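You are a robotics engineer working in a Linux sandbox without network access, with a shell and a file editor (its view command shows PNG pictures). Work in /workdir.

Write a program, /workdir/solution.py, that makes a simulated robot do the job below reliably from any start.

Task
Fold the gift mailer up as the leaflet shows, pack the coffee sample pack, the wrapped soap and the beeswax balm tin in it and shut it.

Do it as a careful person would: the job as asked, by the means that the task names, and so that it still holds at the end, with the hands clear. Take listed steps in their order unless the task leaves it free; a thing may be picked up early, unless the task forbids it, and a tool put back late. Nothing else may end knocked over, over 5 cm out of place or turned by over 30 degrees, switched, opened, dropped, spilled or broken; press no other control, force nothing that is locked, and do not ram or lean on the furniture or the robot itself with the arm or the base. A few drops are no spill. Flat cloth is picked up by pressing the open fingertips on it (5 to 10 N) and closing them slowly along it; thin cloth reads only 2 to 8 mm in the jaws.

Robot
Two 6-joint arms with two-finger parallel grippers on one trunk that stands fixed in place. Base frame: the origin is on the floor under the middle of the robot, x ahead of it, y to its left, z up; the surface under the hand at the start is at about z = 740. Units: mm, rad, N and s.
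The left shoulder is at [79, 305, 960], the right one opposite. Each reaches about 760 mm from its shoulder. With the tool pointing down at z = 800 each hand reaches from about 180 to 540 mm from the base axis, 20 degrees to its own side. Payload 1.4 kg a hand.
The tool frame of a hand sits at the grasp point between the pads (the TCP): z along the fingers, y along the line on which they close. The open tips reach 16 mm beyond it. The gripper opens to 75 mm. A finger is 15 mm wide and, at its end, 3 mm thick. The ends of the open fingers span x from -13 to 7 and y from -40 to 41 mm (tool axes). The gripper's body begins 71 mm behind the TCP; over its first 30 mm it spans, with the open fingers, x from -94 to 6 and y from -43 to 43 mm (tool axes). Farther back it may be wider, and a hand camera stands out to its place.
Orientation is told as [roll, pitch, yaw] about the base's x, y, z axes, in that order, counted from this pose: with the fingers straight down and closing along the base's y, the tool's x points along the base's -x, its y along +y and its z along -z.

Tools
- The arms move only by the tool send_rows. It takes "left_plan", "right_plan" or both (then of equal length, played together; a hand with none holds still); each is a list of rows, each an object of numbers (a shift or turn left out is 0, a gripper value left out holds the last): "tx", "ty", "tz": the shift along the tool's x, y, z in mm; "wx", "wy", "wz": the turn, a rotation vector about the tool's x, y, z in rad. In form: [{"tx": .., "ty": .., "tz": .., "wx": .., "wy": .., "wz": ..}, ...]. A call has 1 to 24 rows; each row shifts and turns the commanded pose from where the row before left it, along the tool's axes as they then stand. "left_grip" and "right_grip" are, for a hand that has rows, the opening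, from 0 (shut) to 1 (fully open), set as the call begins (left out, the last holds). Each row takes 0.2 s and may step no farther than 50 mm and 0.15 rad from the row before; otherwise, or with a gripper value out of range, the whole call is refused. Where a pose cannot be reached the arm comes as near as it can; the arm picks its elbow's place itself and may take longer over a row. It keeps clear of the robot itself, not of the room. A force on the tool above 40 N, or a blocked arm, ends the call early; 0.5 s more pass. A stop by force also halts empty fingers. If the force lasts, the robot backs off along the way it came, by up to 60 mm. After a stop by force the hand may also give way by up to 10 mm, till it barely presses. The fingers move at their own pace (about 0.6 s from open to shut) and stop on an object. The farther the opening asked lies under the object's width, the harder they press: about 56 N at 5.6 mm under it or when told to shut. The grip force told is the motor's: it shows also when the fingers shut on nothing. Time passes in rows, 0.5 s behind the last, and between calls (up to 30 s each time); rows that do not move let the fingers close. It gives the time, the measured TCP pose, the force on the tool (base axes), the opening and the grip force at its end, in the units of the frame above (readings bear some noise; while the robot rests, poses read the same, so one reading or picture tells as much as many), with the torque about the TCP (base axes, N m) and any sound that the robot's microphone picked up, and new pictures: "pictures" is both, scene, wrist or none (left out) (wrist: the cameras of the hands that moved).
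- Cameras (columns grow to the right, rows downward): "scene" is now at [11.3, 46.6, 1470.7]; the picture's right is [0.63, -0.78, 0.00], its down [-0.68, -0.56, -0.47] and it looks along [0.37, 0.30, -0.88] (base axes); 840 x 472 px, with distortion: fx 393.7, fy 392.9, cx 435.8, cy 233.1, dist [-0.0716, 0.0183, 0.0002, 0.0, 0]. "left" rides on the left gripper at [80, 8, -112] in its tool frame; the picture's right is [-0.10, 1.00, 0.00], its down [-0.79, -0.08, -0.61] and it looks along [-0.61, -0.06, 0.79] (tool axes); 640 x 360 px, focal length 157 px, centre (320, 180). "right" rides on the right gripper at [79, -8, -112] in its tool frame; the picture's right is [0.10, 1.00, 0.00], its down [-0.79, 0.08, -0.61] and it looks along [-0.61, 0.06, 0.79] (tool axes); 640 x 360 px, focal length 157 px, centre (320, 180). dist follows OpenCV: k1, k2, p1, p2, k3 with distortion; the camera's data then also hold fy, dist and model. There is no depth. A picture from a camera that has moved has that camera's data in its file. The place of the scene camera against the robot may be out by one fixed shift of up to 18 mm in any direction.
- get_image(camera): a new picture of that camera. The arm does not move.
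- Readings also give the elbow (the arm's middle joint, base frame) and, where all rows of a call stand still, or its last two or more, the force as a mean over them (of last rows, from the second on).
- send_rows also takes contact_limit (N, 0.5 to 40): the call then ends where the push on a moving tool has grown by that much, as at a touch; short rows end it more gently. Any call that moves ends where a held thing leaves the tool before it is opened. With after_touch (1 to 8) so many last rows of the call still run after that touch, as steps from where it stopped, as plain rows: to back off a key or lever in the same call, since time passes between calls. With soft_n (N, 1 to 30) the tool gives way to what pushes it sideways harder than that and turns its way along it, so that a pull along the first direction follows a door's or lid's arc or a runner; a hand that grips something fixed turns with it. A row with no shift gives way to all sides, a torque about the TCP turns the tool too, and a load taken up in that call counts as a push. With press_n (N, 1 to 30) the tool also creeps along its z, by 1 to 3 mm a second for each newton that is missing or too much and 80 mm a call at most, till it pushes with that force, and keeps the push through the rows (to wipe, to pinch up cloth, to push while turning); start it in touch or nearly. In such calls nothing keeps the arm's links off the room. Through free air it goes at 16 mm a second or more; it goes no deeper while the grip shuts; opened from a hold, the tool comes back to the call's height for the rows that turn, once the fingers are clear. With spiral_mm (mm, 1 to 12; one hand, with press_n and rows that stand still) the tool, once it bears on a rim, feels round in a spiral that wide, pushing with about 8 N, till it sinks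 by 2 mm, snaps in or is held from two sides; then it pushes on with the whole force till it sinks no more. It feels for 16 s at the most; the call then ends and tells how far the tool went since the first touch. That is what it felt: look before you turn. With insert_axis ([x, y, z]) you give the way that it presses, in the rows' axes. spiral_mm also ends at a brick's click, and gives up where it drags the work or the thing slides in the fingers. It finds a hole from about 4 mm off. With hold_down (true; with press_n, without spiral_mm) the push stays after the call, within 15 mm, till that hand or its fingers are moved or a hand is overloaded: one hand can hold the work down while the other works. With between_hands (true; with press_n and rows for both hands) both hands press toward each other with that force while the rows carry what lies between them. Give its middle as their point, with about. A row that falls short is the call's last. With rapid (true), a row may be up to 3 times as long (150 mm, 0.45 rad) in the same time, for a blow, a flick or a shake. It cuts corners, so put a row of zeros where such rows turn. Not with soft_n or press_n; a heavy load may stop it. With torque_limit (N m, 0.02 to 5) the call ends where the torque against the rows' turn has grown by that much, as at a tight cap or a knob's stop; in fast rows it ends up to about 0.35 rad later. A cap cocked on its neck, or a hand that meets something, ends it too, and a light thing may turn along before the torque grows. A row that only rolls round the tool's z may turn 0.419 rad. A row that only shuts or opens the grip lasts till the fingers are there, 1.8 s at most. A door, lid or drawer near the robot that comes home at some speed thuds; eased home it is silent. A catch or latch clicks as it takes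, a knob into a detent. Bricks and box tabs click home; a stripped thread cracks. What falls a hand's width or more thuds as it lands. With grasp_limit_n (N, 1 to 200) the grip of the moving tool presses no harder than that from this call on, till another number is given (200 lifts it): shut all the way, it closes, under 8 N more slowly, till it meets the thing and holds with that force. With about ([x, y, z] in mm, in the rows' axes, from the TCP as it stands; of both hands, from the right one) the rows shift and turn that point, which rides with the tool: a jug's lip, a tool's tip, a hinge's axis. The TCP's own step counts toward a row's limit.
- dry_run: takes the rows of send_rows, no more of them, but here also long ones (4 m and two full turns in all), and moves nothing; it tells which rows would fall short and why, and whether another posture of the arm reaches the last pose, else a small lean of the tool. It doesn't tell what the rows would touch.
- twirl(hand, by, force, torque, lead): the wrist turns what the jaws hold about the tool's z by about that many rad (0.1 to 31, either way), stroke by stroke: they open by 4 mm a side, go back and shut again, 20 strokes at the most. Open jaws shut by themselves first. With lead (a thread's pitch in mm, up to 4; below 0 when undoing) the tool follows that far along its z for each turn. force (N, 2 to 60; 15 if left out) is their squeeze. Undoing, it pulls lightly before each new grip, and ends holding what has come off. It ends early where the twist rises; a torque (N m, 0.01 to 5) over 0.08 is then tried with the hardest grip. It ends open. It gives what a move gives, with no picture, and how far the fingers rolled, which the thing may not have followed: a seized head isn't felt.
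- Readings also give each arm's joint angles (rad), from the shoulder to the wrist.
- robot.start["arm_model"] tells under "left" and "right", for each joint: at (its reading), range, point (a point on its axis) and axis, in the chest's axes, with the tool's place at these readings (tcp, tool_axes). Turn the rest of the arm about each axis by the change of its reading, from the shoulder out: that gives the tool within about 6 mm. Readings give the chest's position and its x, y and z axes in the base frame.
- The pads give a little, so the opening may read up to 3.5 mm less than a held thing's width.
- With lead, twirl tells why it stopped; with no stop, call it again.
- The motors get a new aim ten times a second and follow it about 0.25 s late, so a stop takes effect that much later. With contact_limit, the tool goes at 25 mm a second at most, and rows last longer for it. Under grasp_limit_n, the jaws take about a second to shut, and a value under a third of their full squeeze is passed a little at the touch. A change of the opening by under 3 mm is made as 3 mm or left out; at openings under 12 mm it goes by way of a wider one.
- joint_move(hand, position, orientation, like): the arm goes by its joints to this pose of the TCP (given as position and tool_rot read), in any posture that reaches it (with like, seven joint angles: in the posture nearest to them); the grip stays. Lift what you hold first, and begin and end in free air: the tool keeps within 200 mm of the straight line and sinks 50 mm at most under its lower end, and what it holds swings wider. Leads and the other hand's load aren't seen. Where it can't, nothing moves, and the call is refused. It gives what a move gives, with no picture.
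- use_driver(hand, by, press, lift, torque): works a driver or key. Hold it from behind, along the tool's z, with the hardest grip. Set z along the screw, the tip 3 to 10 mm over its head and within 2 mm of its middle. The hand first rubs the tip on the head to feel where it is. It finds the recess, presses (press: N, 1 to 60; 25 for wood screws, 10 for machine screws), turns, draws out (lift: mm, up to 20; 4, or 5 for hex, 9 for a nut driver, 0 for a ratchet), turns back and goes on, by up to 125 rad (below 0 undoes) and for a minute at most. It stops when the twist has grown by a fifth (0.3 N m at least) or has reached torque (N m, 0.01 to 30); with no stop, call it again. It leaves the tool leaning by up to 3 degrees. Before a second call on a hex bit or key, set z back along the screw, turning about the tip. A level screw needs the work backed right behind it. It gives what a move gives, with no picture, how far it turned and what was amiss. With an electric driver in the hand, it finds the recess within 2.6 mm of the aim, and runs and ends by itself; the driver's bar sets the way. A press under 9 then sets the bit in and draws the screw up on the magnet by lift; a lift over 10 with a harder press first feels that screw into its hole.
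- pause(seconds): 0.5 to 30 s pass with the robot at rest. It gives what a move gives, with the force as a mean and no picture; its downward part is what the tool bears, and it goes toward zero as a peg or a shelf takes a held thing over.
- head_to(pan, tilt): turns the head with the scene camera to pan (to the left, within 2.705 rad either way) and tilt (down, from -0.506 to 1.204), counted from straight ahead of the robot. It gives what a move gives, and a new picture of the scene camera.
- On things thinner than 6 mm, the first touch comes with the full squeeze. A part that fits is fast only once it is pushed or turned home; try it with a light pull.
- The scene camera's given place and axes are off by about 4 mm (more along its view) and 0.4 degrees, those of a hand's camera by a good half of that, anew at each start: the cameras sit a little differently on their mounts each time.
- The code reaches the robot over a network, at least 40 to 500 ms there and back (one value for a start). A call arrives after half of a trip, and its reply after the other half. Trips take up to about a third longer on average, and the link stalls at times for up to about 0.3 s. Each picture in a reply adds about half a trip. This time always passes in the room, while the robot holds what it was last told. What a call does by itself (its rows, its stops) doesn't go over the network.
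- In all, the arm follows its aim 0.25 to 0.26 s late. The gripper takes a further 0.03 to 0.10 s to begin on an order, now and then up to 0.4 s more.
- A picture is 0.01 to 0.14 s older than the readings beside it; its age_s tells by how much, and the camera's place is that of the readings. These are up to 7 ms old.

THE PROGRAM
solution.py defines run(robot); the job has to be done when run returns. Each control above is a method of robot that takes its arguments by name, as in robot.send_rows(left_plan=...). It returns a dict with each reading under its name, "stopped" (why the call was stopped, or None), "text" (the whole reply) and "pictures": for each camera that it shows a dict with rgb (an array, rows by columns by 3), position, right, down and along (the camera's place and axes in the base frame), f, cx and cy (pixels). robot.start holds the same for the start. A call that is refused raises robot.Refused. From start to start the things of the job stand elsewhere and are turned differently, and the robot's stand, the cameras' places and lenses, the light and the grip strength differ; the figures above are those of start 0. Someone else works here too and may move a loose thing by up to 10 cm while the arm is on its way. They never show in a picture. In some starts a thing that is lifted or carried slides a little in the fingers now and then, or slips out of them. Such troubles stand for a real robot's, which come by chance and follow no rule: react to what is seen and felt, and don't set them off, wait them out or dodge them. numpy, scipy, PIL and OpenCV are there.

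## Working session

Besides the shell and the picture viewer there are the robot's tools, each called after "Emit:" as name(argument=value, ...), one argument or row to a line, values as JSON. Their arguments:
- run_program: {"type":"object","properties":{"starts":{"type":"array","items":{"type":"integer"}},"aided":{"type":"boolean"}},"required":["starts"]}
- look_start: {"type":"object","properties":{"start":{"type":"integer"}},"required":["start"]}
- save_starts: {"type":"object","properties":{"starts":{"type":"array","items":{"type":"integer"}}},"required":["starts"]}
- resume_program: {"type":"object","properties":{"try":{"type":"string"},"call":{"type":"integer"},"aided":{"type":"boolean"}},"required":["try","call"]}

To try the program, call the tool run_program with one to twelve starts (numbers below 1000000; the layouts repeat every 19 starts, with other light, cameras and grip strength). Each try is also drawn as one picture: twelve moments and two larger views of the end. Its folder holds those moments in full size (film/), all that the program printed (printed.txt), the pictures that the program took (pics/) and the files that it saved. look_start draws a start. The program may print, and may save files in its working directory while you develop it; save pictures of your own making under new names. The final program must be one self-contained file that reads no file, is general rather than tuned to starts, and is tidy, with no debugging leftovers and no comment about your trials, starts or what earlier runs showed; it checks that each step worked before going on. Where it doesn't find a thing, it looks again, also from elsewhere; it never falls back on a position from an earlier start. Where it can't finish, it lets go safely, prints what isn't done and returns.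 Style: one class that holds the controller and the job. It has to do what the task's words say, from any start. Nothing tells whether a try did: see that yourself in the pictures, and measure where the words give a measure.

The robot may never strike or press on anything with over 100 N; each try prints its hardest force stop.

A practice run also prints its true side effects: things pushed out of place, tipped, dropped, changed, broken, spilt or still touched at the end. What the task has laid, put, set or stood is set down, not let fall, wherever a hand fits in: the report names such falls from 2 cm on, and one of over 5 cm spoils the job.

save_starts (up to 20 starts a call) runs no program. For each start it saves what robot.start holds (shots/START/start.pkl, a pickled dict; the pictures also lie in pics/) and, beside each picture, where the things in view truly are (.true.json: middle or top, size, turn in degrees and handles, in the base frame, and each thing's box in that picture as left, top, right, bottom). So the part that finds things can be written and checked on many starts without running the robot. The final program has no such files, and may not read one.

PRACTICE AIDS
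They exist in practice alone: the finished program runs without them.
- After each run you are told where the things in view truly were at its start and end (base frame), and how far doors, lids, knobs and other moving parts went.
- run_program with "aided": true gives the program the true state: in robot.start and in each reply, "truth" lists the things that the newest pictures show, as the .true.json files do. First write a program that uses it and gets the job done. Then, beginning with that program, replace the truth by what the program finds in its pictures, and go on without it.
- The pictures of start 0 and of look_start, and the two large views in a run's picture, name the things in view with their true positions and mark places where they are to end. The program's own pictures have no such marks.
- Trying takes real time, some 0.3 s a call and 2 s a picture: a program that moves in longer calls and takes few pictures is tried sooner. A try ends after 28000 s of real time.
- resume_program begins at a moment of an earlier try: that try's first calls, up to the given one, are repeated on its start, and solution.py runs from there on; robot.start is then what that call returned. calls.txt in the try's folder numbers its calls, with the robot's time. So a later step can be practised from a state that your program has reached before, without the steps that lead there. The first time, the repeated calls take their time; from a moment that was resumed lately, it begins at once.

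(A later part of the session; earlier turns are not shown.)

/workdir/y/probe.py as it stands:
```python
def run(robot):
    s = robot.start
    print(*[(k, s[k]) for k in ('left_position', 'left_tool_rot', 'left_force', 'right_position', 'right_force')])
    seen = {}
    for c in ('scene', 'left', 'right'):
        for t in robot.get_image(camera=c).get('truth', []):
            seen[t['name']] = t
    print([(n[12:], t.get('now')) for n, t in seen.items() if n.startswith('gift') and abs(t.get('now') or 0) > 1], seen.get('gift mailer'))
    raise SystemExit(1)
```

View /workdir/v/a.png

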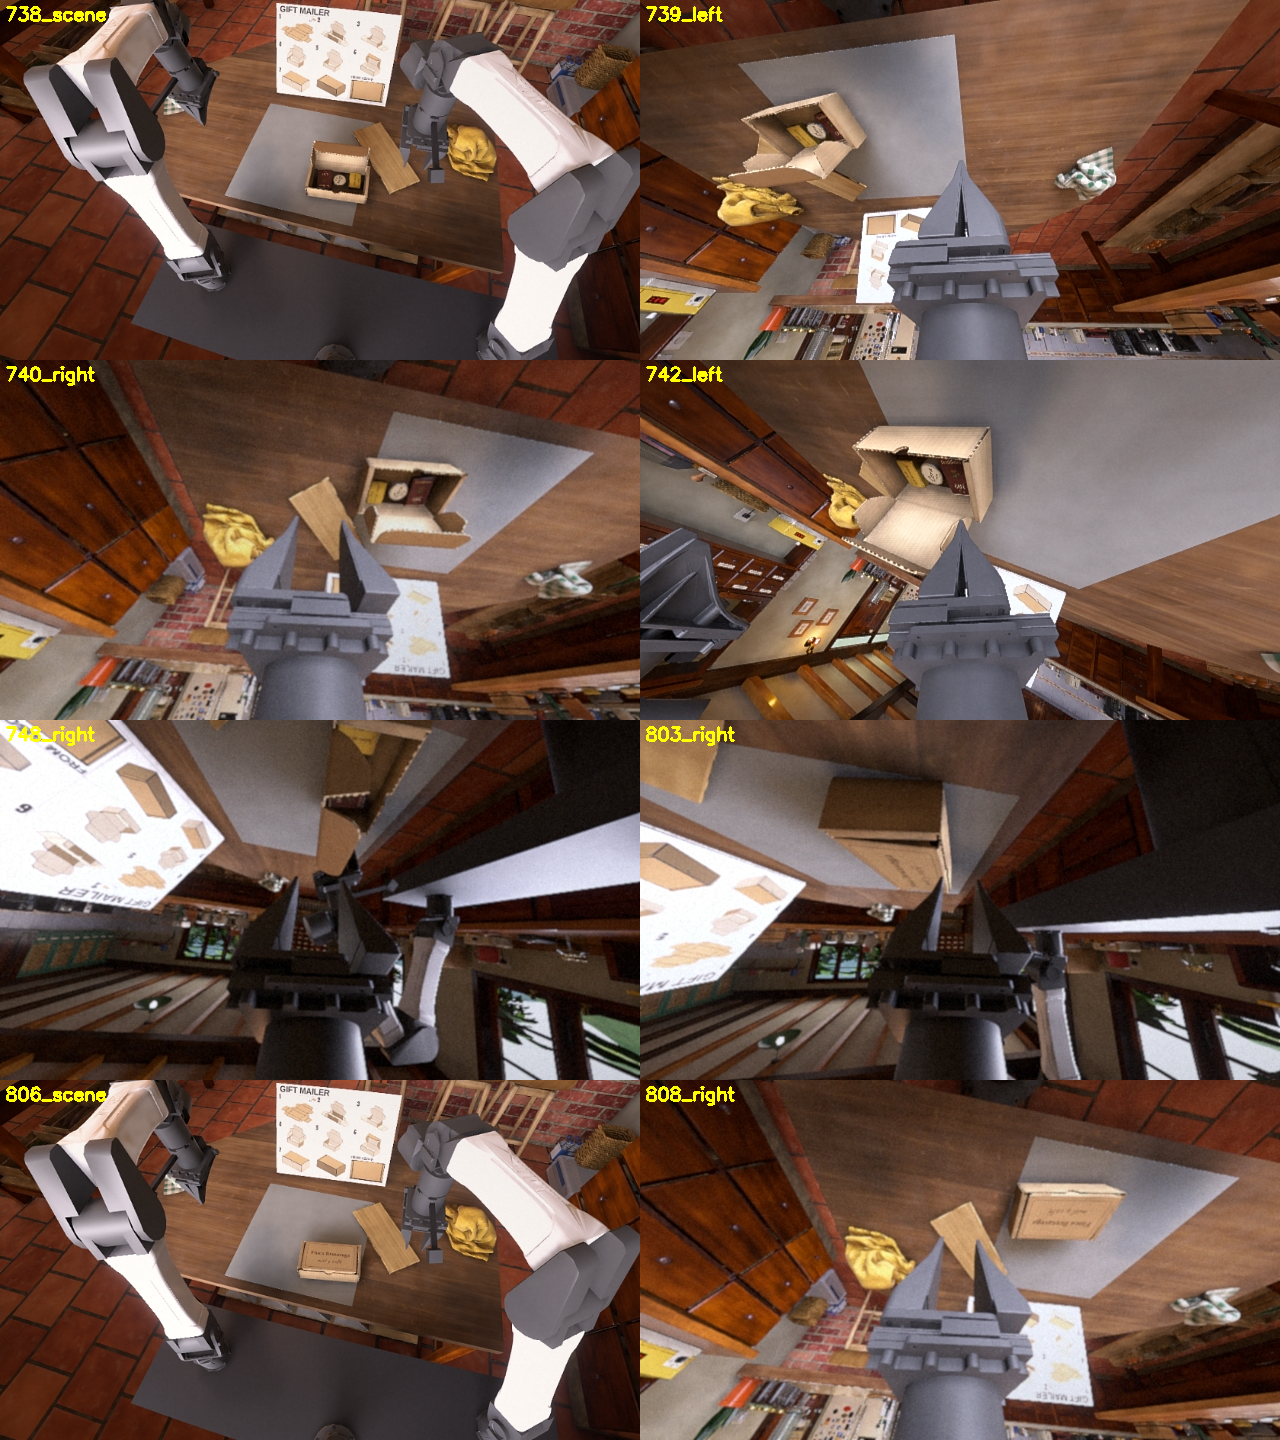

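```bash
cd /workdir; cp y/probe.py solution.py; cat src/e_motion.py
```

```text
    # ---- Moving

    def tip(self, hand, pad=0.):
        """Where the fingertip truly is; pad is its distance from the middle, along the tool's y."""
        tcp, tool = self.forward(hand, self.posture(hand))[:2]
        return self.to_box(tcp + tool @ vec(0, pad, TIP))

    def tool(self, hand):
        return self.heading().T @ self.forward(hand, self.posture(hand))[1]

    def levers(self, hand, q, point):
        """How a point on the tool moves for each joint's turn, in the mailer's axes."""
        _, _, pivots, axes = self.forward(hand, q)
        return np.cross(axes, self.to_world(point) - pivots) @ self.heading(), axes

    def spring(self, hand, point):
        """The soft arm's stiffness at a point on the tool, as a matrix."""
        levers = self.levers(hand, self.posture(hand), point)[0]
        return np.linalg.inv(levers.T @ (levers / STIFFNESS[:, None]) / 1000)

    def command(self, hand, point, tool, force=(0, 0, 0), pad=0.):
        """The joint command under which the soft arm has its fingertip at the point while it pushes with the force,
        and the room that this leaves to the arm's limits and to the platform."""
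        tool = self.heading() @ tool
        q, room = self.inverse(hand, self.to_world(point) - tool @ vec(0, pad, TIP), tool)
        levers, axes = self.levers(hand, q, point)
        give = levers @ vec(*force) / 1000 / STIFFNESS
        excess = max(np.linalg.norm(give @ levers) / np.clip(16 + 6 * np.linalg.norm(force), 50, 120),
                     np.linalg.norm(give @ axes) / .34)
        q = q - np.radians(self[hand]) + give / max(excess, 1)      # a larger lag would count as a blocked arm
        limits = self.chain[hand]['limits']
        to_limits = np.degrees(np.minimum(q - limits[:, 0], limits[:, 1] - q).min())
        return q, min(room, to_limits, (self.platform_gap(hand, q) - 17) / 2)

    def solve(self, hand, point, tool, *force, pad=0.):
        """The joint command for a pose, with the tool turned a little about its fingertip if it is out of reach else."""
        for give in (0, 2, 4, 7, 10, 14, 19):
            q, room = max((self.command(hand, point, turned(axis, give) @ tool, *force, pad=pad)
                           for axis in (AXES if give else [UP])), key=lambda option: option[1])
            if room > 0:
                return q
        raise Setback(f'the {hand} hand cannot reach {np.round(self.to_world(point))}')

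    def play(self, paths, step=40., grips=None, **options):
        """Takes the hands together through lists of joint commands; grips are openings in mm."""
        length = max(map(len, paths.values()))
        goals = [{hand: path[min(index, len(path) - 1)] for hand, path in paths.items()} for index in range(length)]
        options.update({hand + '_grip': float(opening) / 75 for hand, opening in (grips or {}).items()})
        stops, held = 0, dict(self.aim)
        while goals:
            plans, ends = self.rows(goals, step)
            self.send(**{hand + '_plan': plan[:24] for hand, plan in plans.items()}, **options)
            if self.reading['stopped'] or 'out of reach' in self.reading['text']:
                stops += 1 if 'held thing' in str(self.reading['stopped']) else 3
                self.aim.update({hand: self.joints(hand) for hand in paths})
                if stops > 5:
                    raise Setback('an arm was stopped')
                nearest = np.argmin([sum(np.abs(goal[hand] - self.aim[hand]).sum() for hand in paths) for goal in goals])
                goals = [{**held, **goal} for goal in goals[nearest:]]      # a stop slackens the resting hand, too
            else:
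                reached, self.aim = ends[:24][-1][0], {**self.aim, **ends[:24][-1][1]}
                goals = goals[reached:]

    def rows(self, goals, step):
        """Rows for each hand and, for each row, how many goals are reached by then and the commands at its end."""
        plans, ends, last = {hand: [] for hand in goals[0]}, [], self.aim
        for index, goal in enumerate(goals):
            count = max(self.rows_needed(hand, last[hand], q, step) for hand, q in goal.items())
            lines = {hand: np.linspace(last[hand], q, count + 1) for hand, q in goal.items()}
            for hand, line in lines.items():
                poses = [self.forward(hand, q)[:2] for q in line]
                for (here, tool), (there, next_tool) in zip(poses, poses[1:]):
                    values = np.r_[tool.T @ (there - here), rotvec(tool.T @ next_tool)]
                    plans[hand].append(dict(zip(('tx', 'ty', 'tz', 'wx', 'wy', 'wz'), map(float, values))))
            ends += [(index + k // count, {hand: line[k] for hand, line in lines.items()}) for k in range(1, count + 1)]
            last = goal
        return plans, ends

    def rows_needed(self, hand, start, goal, step):
        poses = [self.forward(hand, q)[:2] for q in np.linspace(start, goal, 7)]
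        need = max(max(np.linalg.norm(b[0] - a[0]) / step, np.linalg.norm(rotvec(a[1].T @ b[1])) / .14)
                   for a, b in zip(poses, poses[1:]))
        return max(1, int(np.ceil(6 * need)))

    def move(self, hand, *ways, pad=0., grip=None, **options):
        """One hand goes through ways of (point, tool axes[, force])."""
        self.play({hand: [self.solve(hand, *way, pad=pad) for way in ways]},
                  grips=None if grip is None else {hand: grip}, **options)

    def steer(self, hand, point, tool, force=(0, 0, 0), pad=0., within=1.5, most=3., tries=3, **options):
        """Goes to a pose, then makes up for what the soft arm falls short by, with so many newtons at most."""
        extra = np.zeros(3)
        for _ in range(tries):
            self.move(hand, (point, tool, force + extra), pad=pad, **options)
            error = point - self.tip(hand, pad)
            if np.linalg.norm(error) < within:
                break
            extra = capped(extra + self.spring(hand, point) @ error, most)
        return error

    def follow(self, hand, way, knots, holder=None, share=1., pad=0., boost=3.):
        """Pushes a fingertip through way(*knot) for these knots, never far ahead of where it has got to, while the
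        other hand, at the holder's point, takes up that share of the push. Tells whether it got to the end."""
        other = HANDS[hand == 'left']
        knots = np.concatenate([np.linspace(a, b, 30) for a, b in zip(knots, knots[1:])])
        points = np.array([way(*knot)[0] for knot in knots])
        run = np.r_[0, np.cumsum(np.linalg.norm(np.diff(points, axis=0), axis=1))]

        def at(distance):
            return way(*(np.interp(distance, run, column) for column in knots.T))

        reached, push, sideways, stalls = 0, 0, np.zeros(3), 0
        for _ in range(int(run[-1] / 2.3) + 6):
            goal = min(reached + 7, run[-1])
            point, tool, force = at(goal)
            heading = unit(point - at(goal - 3)[0])
            force = force + push * heading + sideways
            paths = {hand: [self.solve(hand, point, tool, force, pad=pad)]}
            if holder:
                paths[other] = [self.solve(other, *holder[:2], holder[2] - share * force * (1, 1, 0))]
            self.play(paths, step=12)
            error = point - self.tip(hand, pad)
            short = error @ heading
            if goal - short > run[-1] - 2:
                return True
            stalls = stalls + 1 if push >= boost and goal - short < reached + 1 else 0
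            if stalls > 1:
                break
            push = np.clip(push + .15 * short, -1, boost)
            sideways = capped(sideways + .5 * self.spring(hand, point) @ (error - short * heading), 2)
            reached = max(goal - short, 0)
        return False

    def grip(self, hand, opening, limit=200):
        """Opens or shuts the fingers while the arm rests."""
        self.send(**{hand + '_plan': [{}] * 3, hand + '_grip': opening / 75}, grasp_limit_n=limit)
        if self.reading['stopped']:
            self.wait(1)

    def send(self, **call):
        self.note(self.robot.send_rows(**call))

    def wait(self, seconds):
        self.note(self.robot.pause(seconds=seconds))

    def note(self, reply):
        self.reading = reply
        if 'click' in reply['text']:
            self.locked |= self.rolling
        if reply['stopped']:
            self.aim = {hand: self.joints(hand) for hand in HANDS}

    def park(self, poses):
        """Takes the hands out of the scene camera's view of the work."""
        for _ in range(3):
            try:
                return self.play({hand: [self.inverse(hand, *pose)[0]] for hand, pose in poses.items()})
            except self.troubles:
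                self.withdraw()
        raise Setback('the arms do not get out of the way')
```

Emit:
resume_program(
  try="132_start5825",
  call=750,
  aided=true,
)

```text
start 5825: the program crashed; ended at 1424 s after 3 calls; force stops 0; side effects: parcel box lid is still touched; parcel box left dust is still touched; parcel box left roll is still touched; picture: runs/133_start5825/film.png
truly, at the start (base frame, mm): gift mailer middle [392.0, 343.0, 741.0], turned -86.0 degrees; coffee sample pack middle [495.0, -70.0, 756.0], turned 128.0 degrees; gift mailer inside top [396.0, 343.0, 743.0], turned -86.0 degrees; wrapped soap middle [563.0, -17.0, 756.0], turned 128.0 degrees; beeswax balm tin middle [621.0, 28.0, 756.0], turned 128.0 degrees; gift mailer right front ear middle [325.0, 232.0, 741.0], turned to -0.0 degrees (shut 90.0, open 0.0); gift mailer front wall middle [317.0, 338.0, 741.0], turned to 0.0 degrees (shut 90.0, open 0.0); gift mailer right outer wall middle [399.0, 228.0, 741.0], turned to -0.0 degrees (shut 90.0, open 0.0); gift mailer right wall top middle [401.0, 198.0, 741.0], turned to -0.0 degrees (shut 90.0, open 0.0); gift mailer right inner wall middle [403.0, 169.0, 741.0], turned to 0.0 degrees (shut 90.0, open 0.0); gift mailer left front ear middle [311.0, 444.0, 741.0], turned to -0.0 degrees (shut 90.0, open 0.0); gift mailer right back ear middle [472.0, 242.0, 741.0], turned to 0.0 degrees (shut 90.0, open 0.0); gift mailer back wall middle [467.0, 347.0, 741.0], turned to -0.0 degrees (shut 90.0, open 0.0); gift mailer left outer wall middle [385.0, 457.0, 741.0], turned to -0.0 degrees (shut 90.0, open 0.0); gift mailer left wall top middle [383.0, 487.0, 741.0], turned to -0.0 degrees (shut 90.0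, open 0.0); gift mailer left back ear middle [459.0, 453.0, 741.0], turned to 0.0 degrees (shut 90.0, open 0.0)
truly, at the end (base frame, mm): coffee sample pack middle [420.0, 134.0, 751.0], turned 98.0 degrees; gift mailer left wall top middle [408.0, 190.0, 794.0], turned to 95.3 degrees (shut 90.0, open 0.0); gift mailer left front ear middle [380.0, 188.0, 767.0], turned to 89.4 degrees (shut 90.0, open 0.0); gift mailer tuck flap middle [365.0, 103.0, 774.0], turned to 92.4 degrees (shut 90.0, open 0.0); gift mailer lid middle [412.0, 104.0, 796.0], turned to 87.1 degrees (shut 90.0, open 0.0); gift mailer left outer wall middle [408.0, 193.0, 768.0], turned to 89.3 degrees (shut 90.0, open 0.0); gift mailer left inner wall middle [408.0, 186.0, 768.0], turned to 83.9 degrees (shut 90.0, open 0.0); gift mailer front wall middle [362.0, 103.0, 768.0], turned to 89.3 degrees (shut 90.0, open 0.0); gift mailer right lid wing middle [414.0, 29.0, 777.0], turned to 93.7 degrees (shut 90.0, open 0.0); gift mailer right wall top middle [415.0, 19.0, 795.0], turned to 80.3 degrees (shut 90.0, open 0.0); gift mailer right inner wall middle [414.0, 23.0, 770.0], turned to 98.8 degrees (shut 90.0, open 0.0); gift mailer right outer wall middle [415.0, 16.0, 768.0], turned to 89.5 degrees (shut 90.0, open 0.0); gift mailer back wall middle [460.0, 106.0, 768.0], turned to 91.2 degrees (shut 90.0, open 0.0); goods board middle [554.0, -24.0, 744.0], turned 128.0 degrees
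truly, parts that move: gift mailer right front ear turns from 90 (shut) to 0 (open) degrees: -0 at the start, -10.6 to 150.8 on the way, 89.4 at the end; gift mailer front wall turns from 90 (shut) to 0 (open) degrees: 0 at the start, 0 to 141.5 on the way, 89.3 at the end; gift mailer right outer wall turns from 90 (shut) to 0 (open) degrees: -0 at the start, -0 to 90.5 on the way, 89.5 at the end; gift mailer right wall top turns from 90 (shut) to 0 (open) degrees: -0 at the start, -0.1 to 98.9 on the way, 80.3 at the end; gift mailer right inner wall turns from 90 (shut) to 0 (open) degrees: 0 at the start, -0.2 to 106.6 on the way, 98.8 at the end; gift mailer left front ear turns from 90 (shut) to 0 (open) degrees: -0 at the start, -10.6 to 153.2 on the way, 89.4 at the end; gift mailer right back ear turns from 90 (shut) to 0 (open) degrees: 0 at the start, -1.3 to 140.5 on the way, 89.4 at the end; gift mailer back wall turns from 90 (shut) to 0 (open) degrees: -0 at the start, -0 to 135.3 on the way, 91.2 at the end
('left_position', [378.2, 189.9, 806.7]) ('left_tool_rot', [-0.522, -0.375, 0.182]) ('left_force', [2.2, -0.3, 10.1]) ('right_position', [367.6, 89.9, 821.2]) ('right_force', [1.6, 1.0, 15.0])
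[('left wall top', 95.3), ('left front ear', 89.4), ('left lid wing', 126.4), ('tuck flap', 92.4), ('lid', 87.1), ('left outer wall', 89.3), ('left inner wall', 83.9), ('front wall', 89.3), ('left back ear', 89.4), ('right lid wing', 93.7), ('right wall top', 80.3), ('right inner wall', 98.8), ('right outer wall', 89.5), ('back wall', 91.2)] {'name': 'gift mailer', 'centre': [411.0, 104.0, 741.0], 'size': [176.0, 98.0, 3.0], 'yaw': -88.0, 'tilt': 0, 'foot_top_z': [740.0, 743.0]}
```

```bash
cd /workdir; cp solution_132.py solution.py; cat src/h_pack.py; ls runs/133_start5825/pics; cat src/a_head.py
```

```text
    # ---- Packing

    def ground(self, place):
        """Height of what one of the goods lies on at this place."""
        x, y, _ = np.abs(self.to_box(place))
        on_board = (level(place) - self.board[0]) / self.board[1]
        if x < 80 and y < 48:
            return CARD
        return BOARD[2] * (abs(on_board.real) < BOARD[0] / 2 and abs(on_board.imag) < BOARD[1] / 2)

    def locate(self, name, shot, radius):
        """Looks for one of the goods within this distance of where it was. Tells whether it showed."""
        score, place, _ = self.spot(name, shot, self.goods[name][0], radius, 2.)
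        if score > GOODS[name].sure:
            place = onto(self.corrected(shot), place, self.to_world(UP * (self.ground(place) + THICK))[2])
            score, *self.goods[name] = self.spot(name, shot, place, 8, 1.)
        return score > GOODS[name].sure

    def find(self, name):
        """Finds one of the goods anywhere on the table, from another angle if need be."""
        self.park(PARKED)
        for pan in None, *PANS[::-1]:
            if pan is not None:
                self.turn_head(pan)
            shot = self.shoot('scene')
            if any(self.locate(name, shot, radius) for radius in (30, 130, 400)):
                return
        raise Setback(f'the {name} is not to be seen')

    def is_packed(self, name):
        """Whether one of the goods is seen to lie well inside the mailer."""
        self.find(name)
        x, y, _ = self.to_box(self.goods[name][0])
        return abs(x) < 62 and abs(y - 4) < 30

    def grasps(self, name, hand, place, least):
        """Ways (worth, lean, camera) to take one of the goods across its width, as it has to go into the mailer,
        that leave the arm at least so much room and keep the right hand's camera clear of the folded mailer."""
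        (length, width), bearing = GOODS[name].size, self.goods[name][1]
        point, options = self.to_box(place) - 12 * UP, []
        for lean in (36, 44, 28, 20, 12, 4):
            for camera in bearing - self['box'][2] + np.arange(0, 360, 15 if length == width else 180):
                tool = leaning(camera, lean)
                room = min(self.command(hand, point + height * UP, tool)[1] for height in (0, 75))
                x, y, _ = np.abs(point + tool @ (self.mount[hand][0] - TIP * UP))
                if room > least and (x > 155 or y > 90 or hand == 'left'):
                    options.append((min(room, 30) / 3 - abs(lean - 36), lean, camera))
        return options

    def pack(self, name):
        """Picks one of the goods up and sets it down in its place in the mailer."""
        if not self.is_packed(name):
            self.set_down(name, self.pick_up(name, 'right'))
            if not self.is_packed(name):
                raise Setback(f'the {name} does not lie in the mailer')
        self.packed.add(name)

    def check_grip(self, name, hand):
        if abs(self.reading[hand + '_opening'] - GOODS[name].size[1]) > 7:
            raise Setback(f'the {name} is not in the fingers')

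    def release(self, hand, wider):
        self.taken.pop(hand, None)
        self.grip(hand, min(self.reading[hand + '_opening'] + wider, 75))

    def pick_up(self, name, hand):
        """Takes one of the goods across its width. Tells at what lean."""
        length, width = GOODS[name].size
        options = next(filter(None, (self.grasps(name, hand, self.goods[name][0], least) for least in (2, -4, -30))), None)
        if not options:
            raise Setback(f'the {name} is out of reach')
        _, lean, camera = max(options)

        def above(height):
            place, bearing = self.goods[name]
            turn = camera + (length != width) * ((bearing - self['box'][2] - camera + 90) % 180 - 90)
            return self.to_box(place) + (height - THICK) * UP, leaning(turn, lean)

        self.move(hand, above(190), grip=min(width + 24, 75), grasp_limit_n=200)
        self.move(hand, above(100), step=20)
        self.wait(1.5)
        if not self.locate(name, self.shoot(hand), 36):
            raise Setback(f'the {name} is no longer where it was')
        self.move(hand, above(40), step=20)
        self.wait(1)
        if self.spot(name, self.shoot(hand), self.goods[name][0], 8, 1.)[0] < GOODS[name].sure:
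            raise Setback(f'the {name} has been moved')
        self.steer(hand, *above(24), step=20)
        point, tool = above(7)
        self.steer(hand, point, tool, step=10)
        self.move(hand, (point - 8 * UP, tool), (point - 8 * UP, tool, -4 * UP), step=6)
        point[2] = self.tip(hand)[2] + 3
        self.move(hand, (point + 3 * UP, tool))
        self.steer(hand, point, tool, within=1)
        self.grip(hand, 0, 25)
        self.wait(.6)
        self.check_grip(name, hand)
        self.taken[hand] = [self.solve(hand, point + height * UP, tool) for height in (90, 20, 0)]
        self.move(hand, (point + 20 * UP, tool), step=10)
        self.check_grip(name, hand)
        self.move(hand, (point + 75 * UP, tool), step=20)
        return lean

    def fetch(self, name):
        """Moves one of the goods that only the left hand reaches to a free place on the table near the right one."""
        def way(place, height, lean):
            point = self.to_box(solid(place)) * (1, 1, 0) + height * UP
            return point, leaning(self.polar('left', point)[1] + 180, lean)

        places = (np.arange(280, 441, 20)[:, None] + 1j * np.arange(-220, -79, 20)).ravel()
        places = places[[all(self.command('left', *way(place, 4, lean))[1] > 5 for lean in (28, 44)) for place in places]]
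        room = self.clearance(solid(places), np.zeros(1), ['board', 'clutter'])
        place = places[np.argmax(np.minimum(room, 80) - .1 * np.abs(places - (320 - 180j)))]
        self.find(name)
        lean = self.pick_up(name, 'left')
        self.move('left', way(place, 90, lean), way(place, 45, lean), step=25)
        self.check_grip(name, 'left')
        self.steer('left', *way(place, 20, lean), step=15)
        self.steer('left', *way(place, 3, lean), step=8)
        self.release('left', 14)
        self.goods[name] = solid(place, TABLE + THICK), self.polar('left', way(place, 0, 0)[0])[1] + self['box'][2]
        self.move('left', way(place, 50, lean), way(place, 130, lean), step=20)
        self.find(name)

    def set_down(self, name, lean):
        """Lowers what the right hand holds into its place. The tin goes in last, midway between the other two."""
        (length, width), _, _, slot, camera, tilt = GOODS[name]
        hand, final = 'right', np.clip(lean, 32, 40)
        point = vec(*slot, CARD + 4 + (width * sin(abs(tilt)) + length * sin(abs(final - lean))) / 2)
        if len(self.packed) == 2:
            point[0] += np.mean([self.to_box(self.goods[other][0])[0] - GOODS[other].slot[0] for other in self.packed])

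        def way(back, height, lean):
            toward = np.exp(1j * np.radians(camera))
            return point + solid(back * toward, height), attitude(camera, *solid(complex(lean, tilt) * toward)[:2])

        gate = [(vec(240, -45, 95), way(0, 0, 40)[1])] * bool(self.tip(hand)[0] > 90)
        self.taken[hand][:0] = [self.solve(hand, *pose) for pose in gate]
        self.move(hand, *gate, way(30, 78, 46), step=25)
        self.check_grip(name, hand)
        self.look(hand, 'scene')
        self.steer(hand, *way(6, 66, 46), step=15)
        self.check_grip(name, hand)
        self.move(hand, way(2, 28, 40), step=15)
        self.steer(hand, *way(0, 0, final), step=10, most=1.5)
        self.release(hand, 6)
        self.goods[name] = self.to_world((*point[:2], CARD + THICK)), self['box'][2] + 90
        self.move(hand, way(6, 28, final), way(25, 70, 46), way(80, 125, 46), (vec(70, -70, 195), way(0, 0, 30)[1]), step=20)
810_scene.json
810_scene.png
811_left.json
811_left.png
812_right.json
812_right.png
"""Folds the gift mailer, packs the three goods and shuts the lid. Units: mm, N, s and, unless told, degrees."""
import collections
import contextlib
import functools
import itertools

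import cv2
import numpy as np
from scipy.spatial.transform import Rotation

HANDS = ('left', 'right')
JOINTS = [0, 1, 3, 4, 5, 6]                          # the readings' third joint is a dummy
STIFFNESS = np.array([80., 80, 80, 10, 10, 10])      # N m per rad
PLATFORM = (155, 880)                                # x and z of the front edge of the robot's own platform
TABLE = 740.
CARD = 2.7
TIP = 16.
MAP = (550, 100, 4.)                                 # middle of the map of the table, and size of its cells
CELL = 3.                                            # size of the cells of a chart of edges
X, Y, UP = np.eye(3)
AXES = [np.array(v) / np.linalg.norm(v) for v in itertools.product((-1, 0, 1), repeat=3) if any(v)]

# The blank, in its own frame: x to the right, y towards the lid, z up from the table.
# name: (parent, point on the crease, crease axis, outline)
EAR = [(85.3, 100), (105, 98.5), (130.3, 83.2), (130.3, 55.8), (126, 51.8), (85.3, 51.8)]
WING = [(77.5, 105), (88, 107), (97, 112.5), (106, 122.5), (114, 133.5), (122, 146), (122, 174.8), (77.5, 190.7)]
PANELS = {
    'base': (None, (0, 0), (1, 0), [(-88.2, -49), (88.2, -49), (88.2, 49), (-88.2, 49)]),
    'front wall': ('base', (0, -49), (-1, 0), [(85.3, -49), (85.3, -101.7), (10.3, -101.7), (7.2, -94.5), (0, -91.5),
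                                               (-7.2, -94.5), (-10.3, -101.7), (-85.3, -101.7), (-85.3, -49)]),
    'back wall': ('base', (0, 49), (1, 0), [(85.3, 49), (85.3, 101.9), (-85.3, 101.9), (-85.3, 49)]),
    'lid': ('back wall', (0, 101.9), (1, 0), [(78, 101.9), (78, 196.8), (-78, 196.8), (-78, 101.9)]),
    'tuck flap': ('lid', (0, 196.8), (1, 0), [(73, 196.8), (73, 227), (70, 235), (63, 241), (54, 243.7), (-54, 243.7),
                                              (-63, 241), (-70, 235), (-73, 227), (-73, 196.8)]),
    **{f'{side} {name}': (parent.format(side), (s * x, 0), (0, -s), [(s * u, v) for u, v in outline])
       for side, s in (('left', -1), ('right', 1)) for name, parent, x, outline in (
           ('front ear', 'front wall', 85, [(u, -v) for u, v in EAR]),
           ('back ear', 'back wall', 85, EAR),
           ('lid wing', 'lid', 77.5, WING),
           ('outer wall', 'base', 88.2, [(88.2, -49.8), (141.4, -49.8), (141.4, 49.8), (88.2, 49.8)]),
           ('wall top', '{} outer wall', 141.4, [(141.4, -45.8), (148.1, -45.5), (148.1, 45.5), (141.4, 45.8)]),
           ('inner wall', '{} wall top', 148.1, [(148.1, -45.5), (200, -43.2), (200, 43.2), (148.1, 45.5)]))}}
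CREASES = list(PANELS)[1:]
SET = 78                                             # an ear or a wing that rests farther in than this is folded
LOCKED = {'outer wall': 90, 'wall top': 83, 'inner wall': 97, 'front ear': 90, 'back ear': 90}

# Colours are told as tones: brightness, red over blue and green over blue, on a log scale.
KRAFT = np.array([0, .65, .55])
LIFTS = (0, .6, 1.2, -.6)                            # changes of bias that allow for shade and glare
THICK = 17.                                          # height of each of the goods
BOARD = (260, 110, 8)
# Length and width; weights and bias that take its tones to 1 and others to 0; the score from which it counts as seen;
# its place in the mailer; and the bearing of the hand's camera and the hand's lean across the grip as it is set down.
Good = collections.namedtuple('Good', 'size colour sure slot camera tilt')
GOODS = {'coffee sample pack': Good((70, 45), (-.35, 2.5, -2.9, -.35), .42, (-44, 6), 270, 9),
         'wrapped soap': Good((54, 36), (0, -2.5, 5, -2.4), .55, (49, 8), 270, -10),
         'beeswax balm tin': Good((40, 40), (1.2, -3, -3, 3.9), .55, (5, -4), 0, -12)}

# Poses (x, y, yaw) of the mailer at which the arms reach all that a stage needs: the best one, the least and the most;
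# places round the mailer, as x + iy, where the fingers come down in that stage; and how the creases stand at its start.
STATIONS = {'walls': ((372, 175, 7), (328, 150, 2), (395, 235, 11), (30 - 125j,), {}),
            'sides': ((408, 185, -86), (395, 150, -90), (420, 235, -82), (-225, 225), {'front wall': 85, 'back wall': 85}),
            'packing': ((412, 90, -84), (400, 65, -87), (422, 130, -80), (-30 - 60j, 30 - 60j),
                        {crease: 90 for crease in CREASES if 'ear' in crease or 'wall' in crease})}

# Ways to hold a hand that pushes: the camera's bearing from the push, and how far the hand's top may lean ahead.
PUSHES = {0: (-12, 0, 12, 24, 34), 180: (-12, -24, -34), 90: (-24, -12, 0, 12, 20), -90: (-24, -12, 0, 12, 20)}

# What is estimated from the pictures, with the spread that it has at first.
UNKNOWNS = {
    'box': [10, 10, 4],                              # x, y and yaw of the mailer's base
    'table': [2],                                    # how far the table's top lies above TABLE
    'left': [1.8] * 6, 'right': [1.8] * 6,           # true joint angles less their readings
    'scene camera': [9, 9, 9, .4, .4, .4],           # shift and turn of each camera, in its own axes
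    'left camera': [1.3, 1.3, 2, .2, .2, .2], 'right camera': [1.3, 1.3, 2, .2, .2, .2],
    **{name: [.3] for name in CREASES}}
ENDS = np.cumsum([len(spreads) for spreads in UNKNOWNS.values()])
SLOT = {name: slice(end - len(UNKNOWNS[name]), end) for name, end in zip(UNKNOWNS, ENDS)}

# Spheres (link, x, y, z, radius) round the arm in its neutral posture, from the TCP.
NEUTRAL = np.array([0, 0, np.pi / 2, np.pi / 2, np.pi / 2, 0])
SPHERES = np.array([
    [5, -91, 0, 123, 8], [5, -42, -1, 122, 4], [5, 44, 0, 156, 34], [5, 12, 47, 2, 6], [5, 21, 47, 27, 3],
    [5, -1, 59, 59, 7], [5, 59, 67, 59, 3], [5, 88, 57, 57, 9], [5, -1, 30, 94, 2], [5, 93, 15, 96, 5],
    [5, 10, -36, -18, 7], [5, -9, -33, 9, 5], [5, 9, -65, 61, 4], [5, 37, -47, 50, 5], [5, 86, -59, 60, 9],
    [5, 6, -40, 88, 2], [5, 89, -23, 74, 8], [4, 85, -1, 164, 30], [3, 115, -1, 161, 32], [3, 113, -1, 183, 33],
    [3, 53, -1, 224, 48], [2, 57, 23, 247, 26], [2, 41, -1, 236, 45], [2, -14, -6, 225, 28], [2, -64, 4, 234, 29],
    [2, -153, -3, 240, 26]], float)
# Corners, in tool axes, of the +y finger when it is shut and of the gripper's body.
FINGER = np.array([(x, y, z) for z, back, thick in ((16, -5, 3), (-34, -49, 18), (-50, -94, 24), (-71, -94, 28))
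                   for x in (7, back) for y in (0, thick)], float)
BODY = np.array([(x, y, z) for x in (7, -94) for y in (-50, 50) for z in (-71, -150)], float)
BRACKET = np.array([(x, y, z) for x in (7, 105) for y in (-28, 28) for z in (-85, -140)], float)


def vec(*v):
    return np.array(v, float)


def level(points):
    """Points as seen from above: x + iy."""
    return points @ (1, 1j, 0)


def solid(places, z=0.):
    return np.stack(np.broadcast_arrays(np.real(places), np.imag(places), z), -1)


def unit(v):
    return v / np.maximum(np.linalg.norm(v, axis=-1, keepdims=True), 1e-9)


def capped(v, most):
    return v * min(1, most / max(np.linalg.norm(v), 1e-9))


def sin(degrees):
    return np.sin(np.radians(degrees))


def cos(degrees):
    return np.cos(np.radians(degrees))


def rotation(axis, angle):
    """Rotation matrix about a unit axis, by an angle in rad."""
    k = np.array([[0, -axis[2], axis[1]], [axis[2], 0, -axis[0]], [-axis[1], axis[0], 0]])
    return np.eye(3) + np.sin(angle) * k + (1 - np.cos(angle)) * k @ k


def turned(axis, degrees):
    return rotation(axis, np.radians(degrees))


def rotvec(matrix):
    return Rotation.from_matrix(matrix).as_rotvec()


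def attitude(camera, lean_x=0., lean_y=0.):
    """Axes of a tool that points down, its camera towards that bearing, its top leaning so along x and y."""
    lean = Rotation.from_rotvec(np.radians([-lean_y, lean_x, 0])).as_matrix()
    return lean @ turned(UP, camera) @ np.diag([1., -1, -1])


def leaning(camera, lean):
    """Axes of a tool whose camera is towards that bearing and whose top leans the same way."""
    return attitude(camera, lean * cos(camera), lean * sin(camera))


def facing(side, outward, forward):
    """Axes of a tool whose camera is at the mailer's front and whose top leans so to that side and to the front."""
    return attitude(270, side * outward, -forward)


def hands(side):
    """The hand that works on that side of the mailer (1: right, -1: left), and the other one."""
    return HANDS[::-side]


def arc(x, end, angle, radius):
    """A point of the front (end -1) or back wall (end 1), so far from its crease, when it is raised to this angle."""
    return vec(x, end * (49 + radius * cos(angle)), CARD / 2 + radius * sin(angle))


def panel_frames(angles):
    """Rotation and shift that take each panel from the flat blank to where these crease angles put it."""
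    frames = {'base': (np.eye(3), np.zeros(3))}
    for name in CREASES:
        parent, point, axis, _ = PANELS[name]
        turn, shift = frames[parent]
        pivot = vec(*point, CARD / 2)
        fold = turned(vec(*axis, 0), angles.get(name, 0.))
        frames[name] = turn @ fold, shift + turn @ (pivot - fold @ pivot)
    return frames


def project(camera, points):
    """Pixels and depths of points in the base frame."""
    local = (points - camera['place']) @ camera['axes'].T
    flat = local[..., :2] / np.maximum(local[..., 2:], 1)
    square = np.minimum((flat ** 2).sum(-1, keepdims=True), 3)
    k1, k2 = camera['dist'][:2]
    return flat * (1 + k1 * square + k2 * square ** 2) * camera['focal'] + camera['centre'], local[..., 2]


def onto(camera, points, height):
    """Where the camera's rays through the points meet the level plane at that height."""
    rays = points - camera['place']
    return camera['place'] + rays * (height - camera['place'][2]) / np.minimum(rays[..., 2:], -1)


def peak(scores):
    """The highest of a square array's values, and its place counted from the middle."""
    index = np.unravel_index(scores.argmax(), scores.shape)
    return scores[index], np.array(index) - len(scores) // 2


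def mean_under(image, mask):
    """The image's mean under the mask, for each place of the mask."""
    return cv2.matchTemplate(image, mask / mask.sum(), cv2.TM_CCORR)


def overlay(ridges, points, directions, weights):
    """Slides an outline over a chart of edges. Tells the best score and its shift; places are complex numbers."""
    half = int(np.abs(points).max(initial=0) / CELL) + 1
    normals = -weights * (directions / np.maximum(np.abs(directions), 1e-9)) ** 2
    template = np.zeros((2 * half + 1, 2 * half + 1, 2), np.float32)
    cells = np.round(np.array([points.real, points.imag]) / CELL).astype(int) + half
    np.add.at(template, tuple(cells), np.c_[normals.real, normals.imag])
    score, place = peak(cv2.matchTemplate(ridges, template, cv2.TM_CCORR))
    return score, CELL * complex(*place)


def rectangle(length, width):
    """Its corners, as complex numbers."""
    return np.array([complex(x * length, y * width) / 2 for x in (-1, 1) for y in (-1, 1)])


def board_rim():
    """Points round the board in its own frame, and the side that each lies on, as complex numbers."""
    corners = rectangle(*BOARD[:2])[[0, 1, 3, 2]]
    return np.linspace(corners, np.roll(corners, 1), 50, False).ravel(), np.tile(np.roll(corners, 1) - corners, 50)


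def paint(image, points, value):
    """Fills the hull of points whose real part is the row and whose imaginary part is the column."""
    cv2.fillConvexPoly(image, cv2.convexHull(np.int32(np.c_[points.imag, points.real] * 16)), value, shift=4)


def sampled(image, pixels):
    """The image's values at a two-dimensional array of pixels."""
    return cv2.remap(image, pixels.astype(np.float32), None, cv2.INTER_LINEAR, borderMode=cv2.BORDER_REPLICATE)


PARKED = {'left': (vec(230, 540, 1010), attitude(225, -12, -12)),
          'right': (vec(230, -520, 1010), attitude(135, -12, 12))}
PANS = (.25, .6, -.1)                                # of the head, in rad
WATCHING = {'left': (vec(370, 440, 995), attitude(180, -8)), 'right': (vec(370, -70, 995), attitude(180, -8))}


class Setback(Exception):
    """Something went wrong; the step may be tried again."""
```

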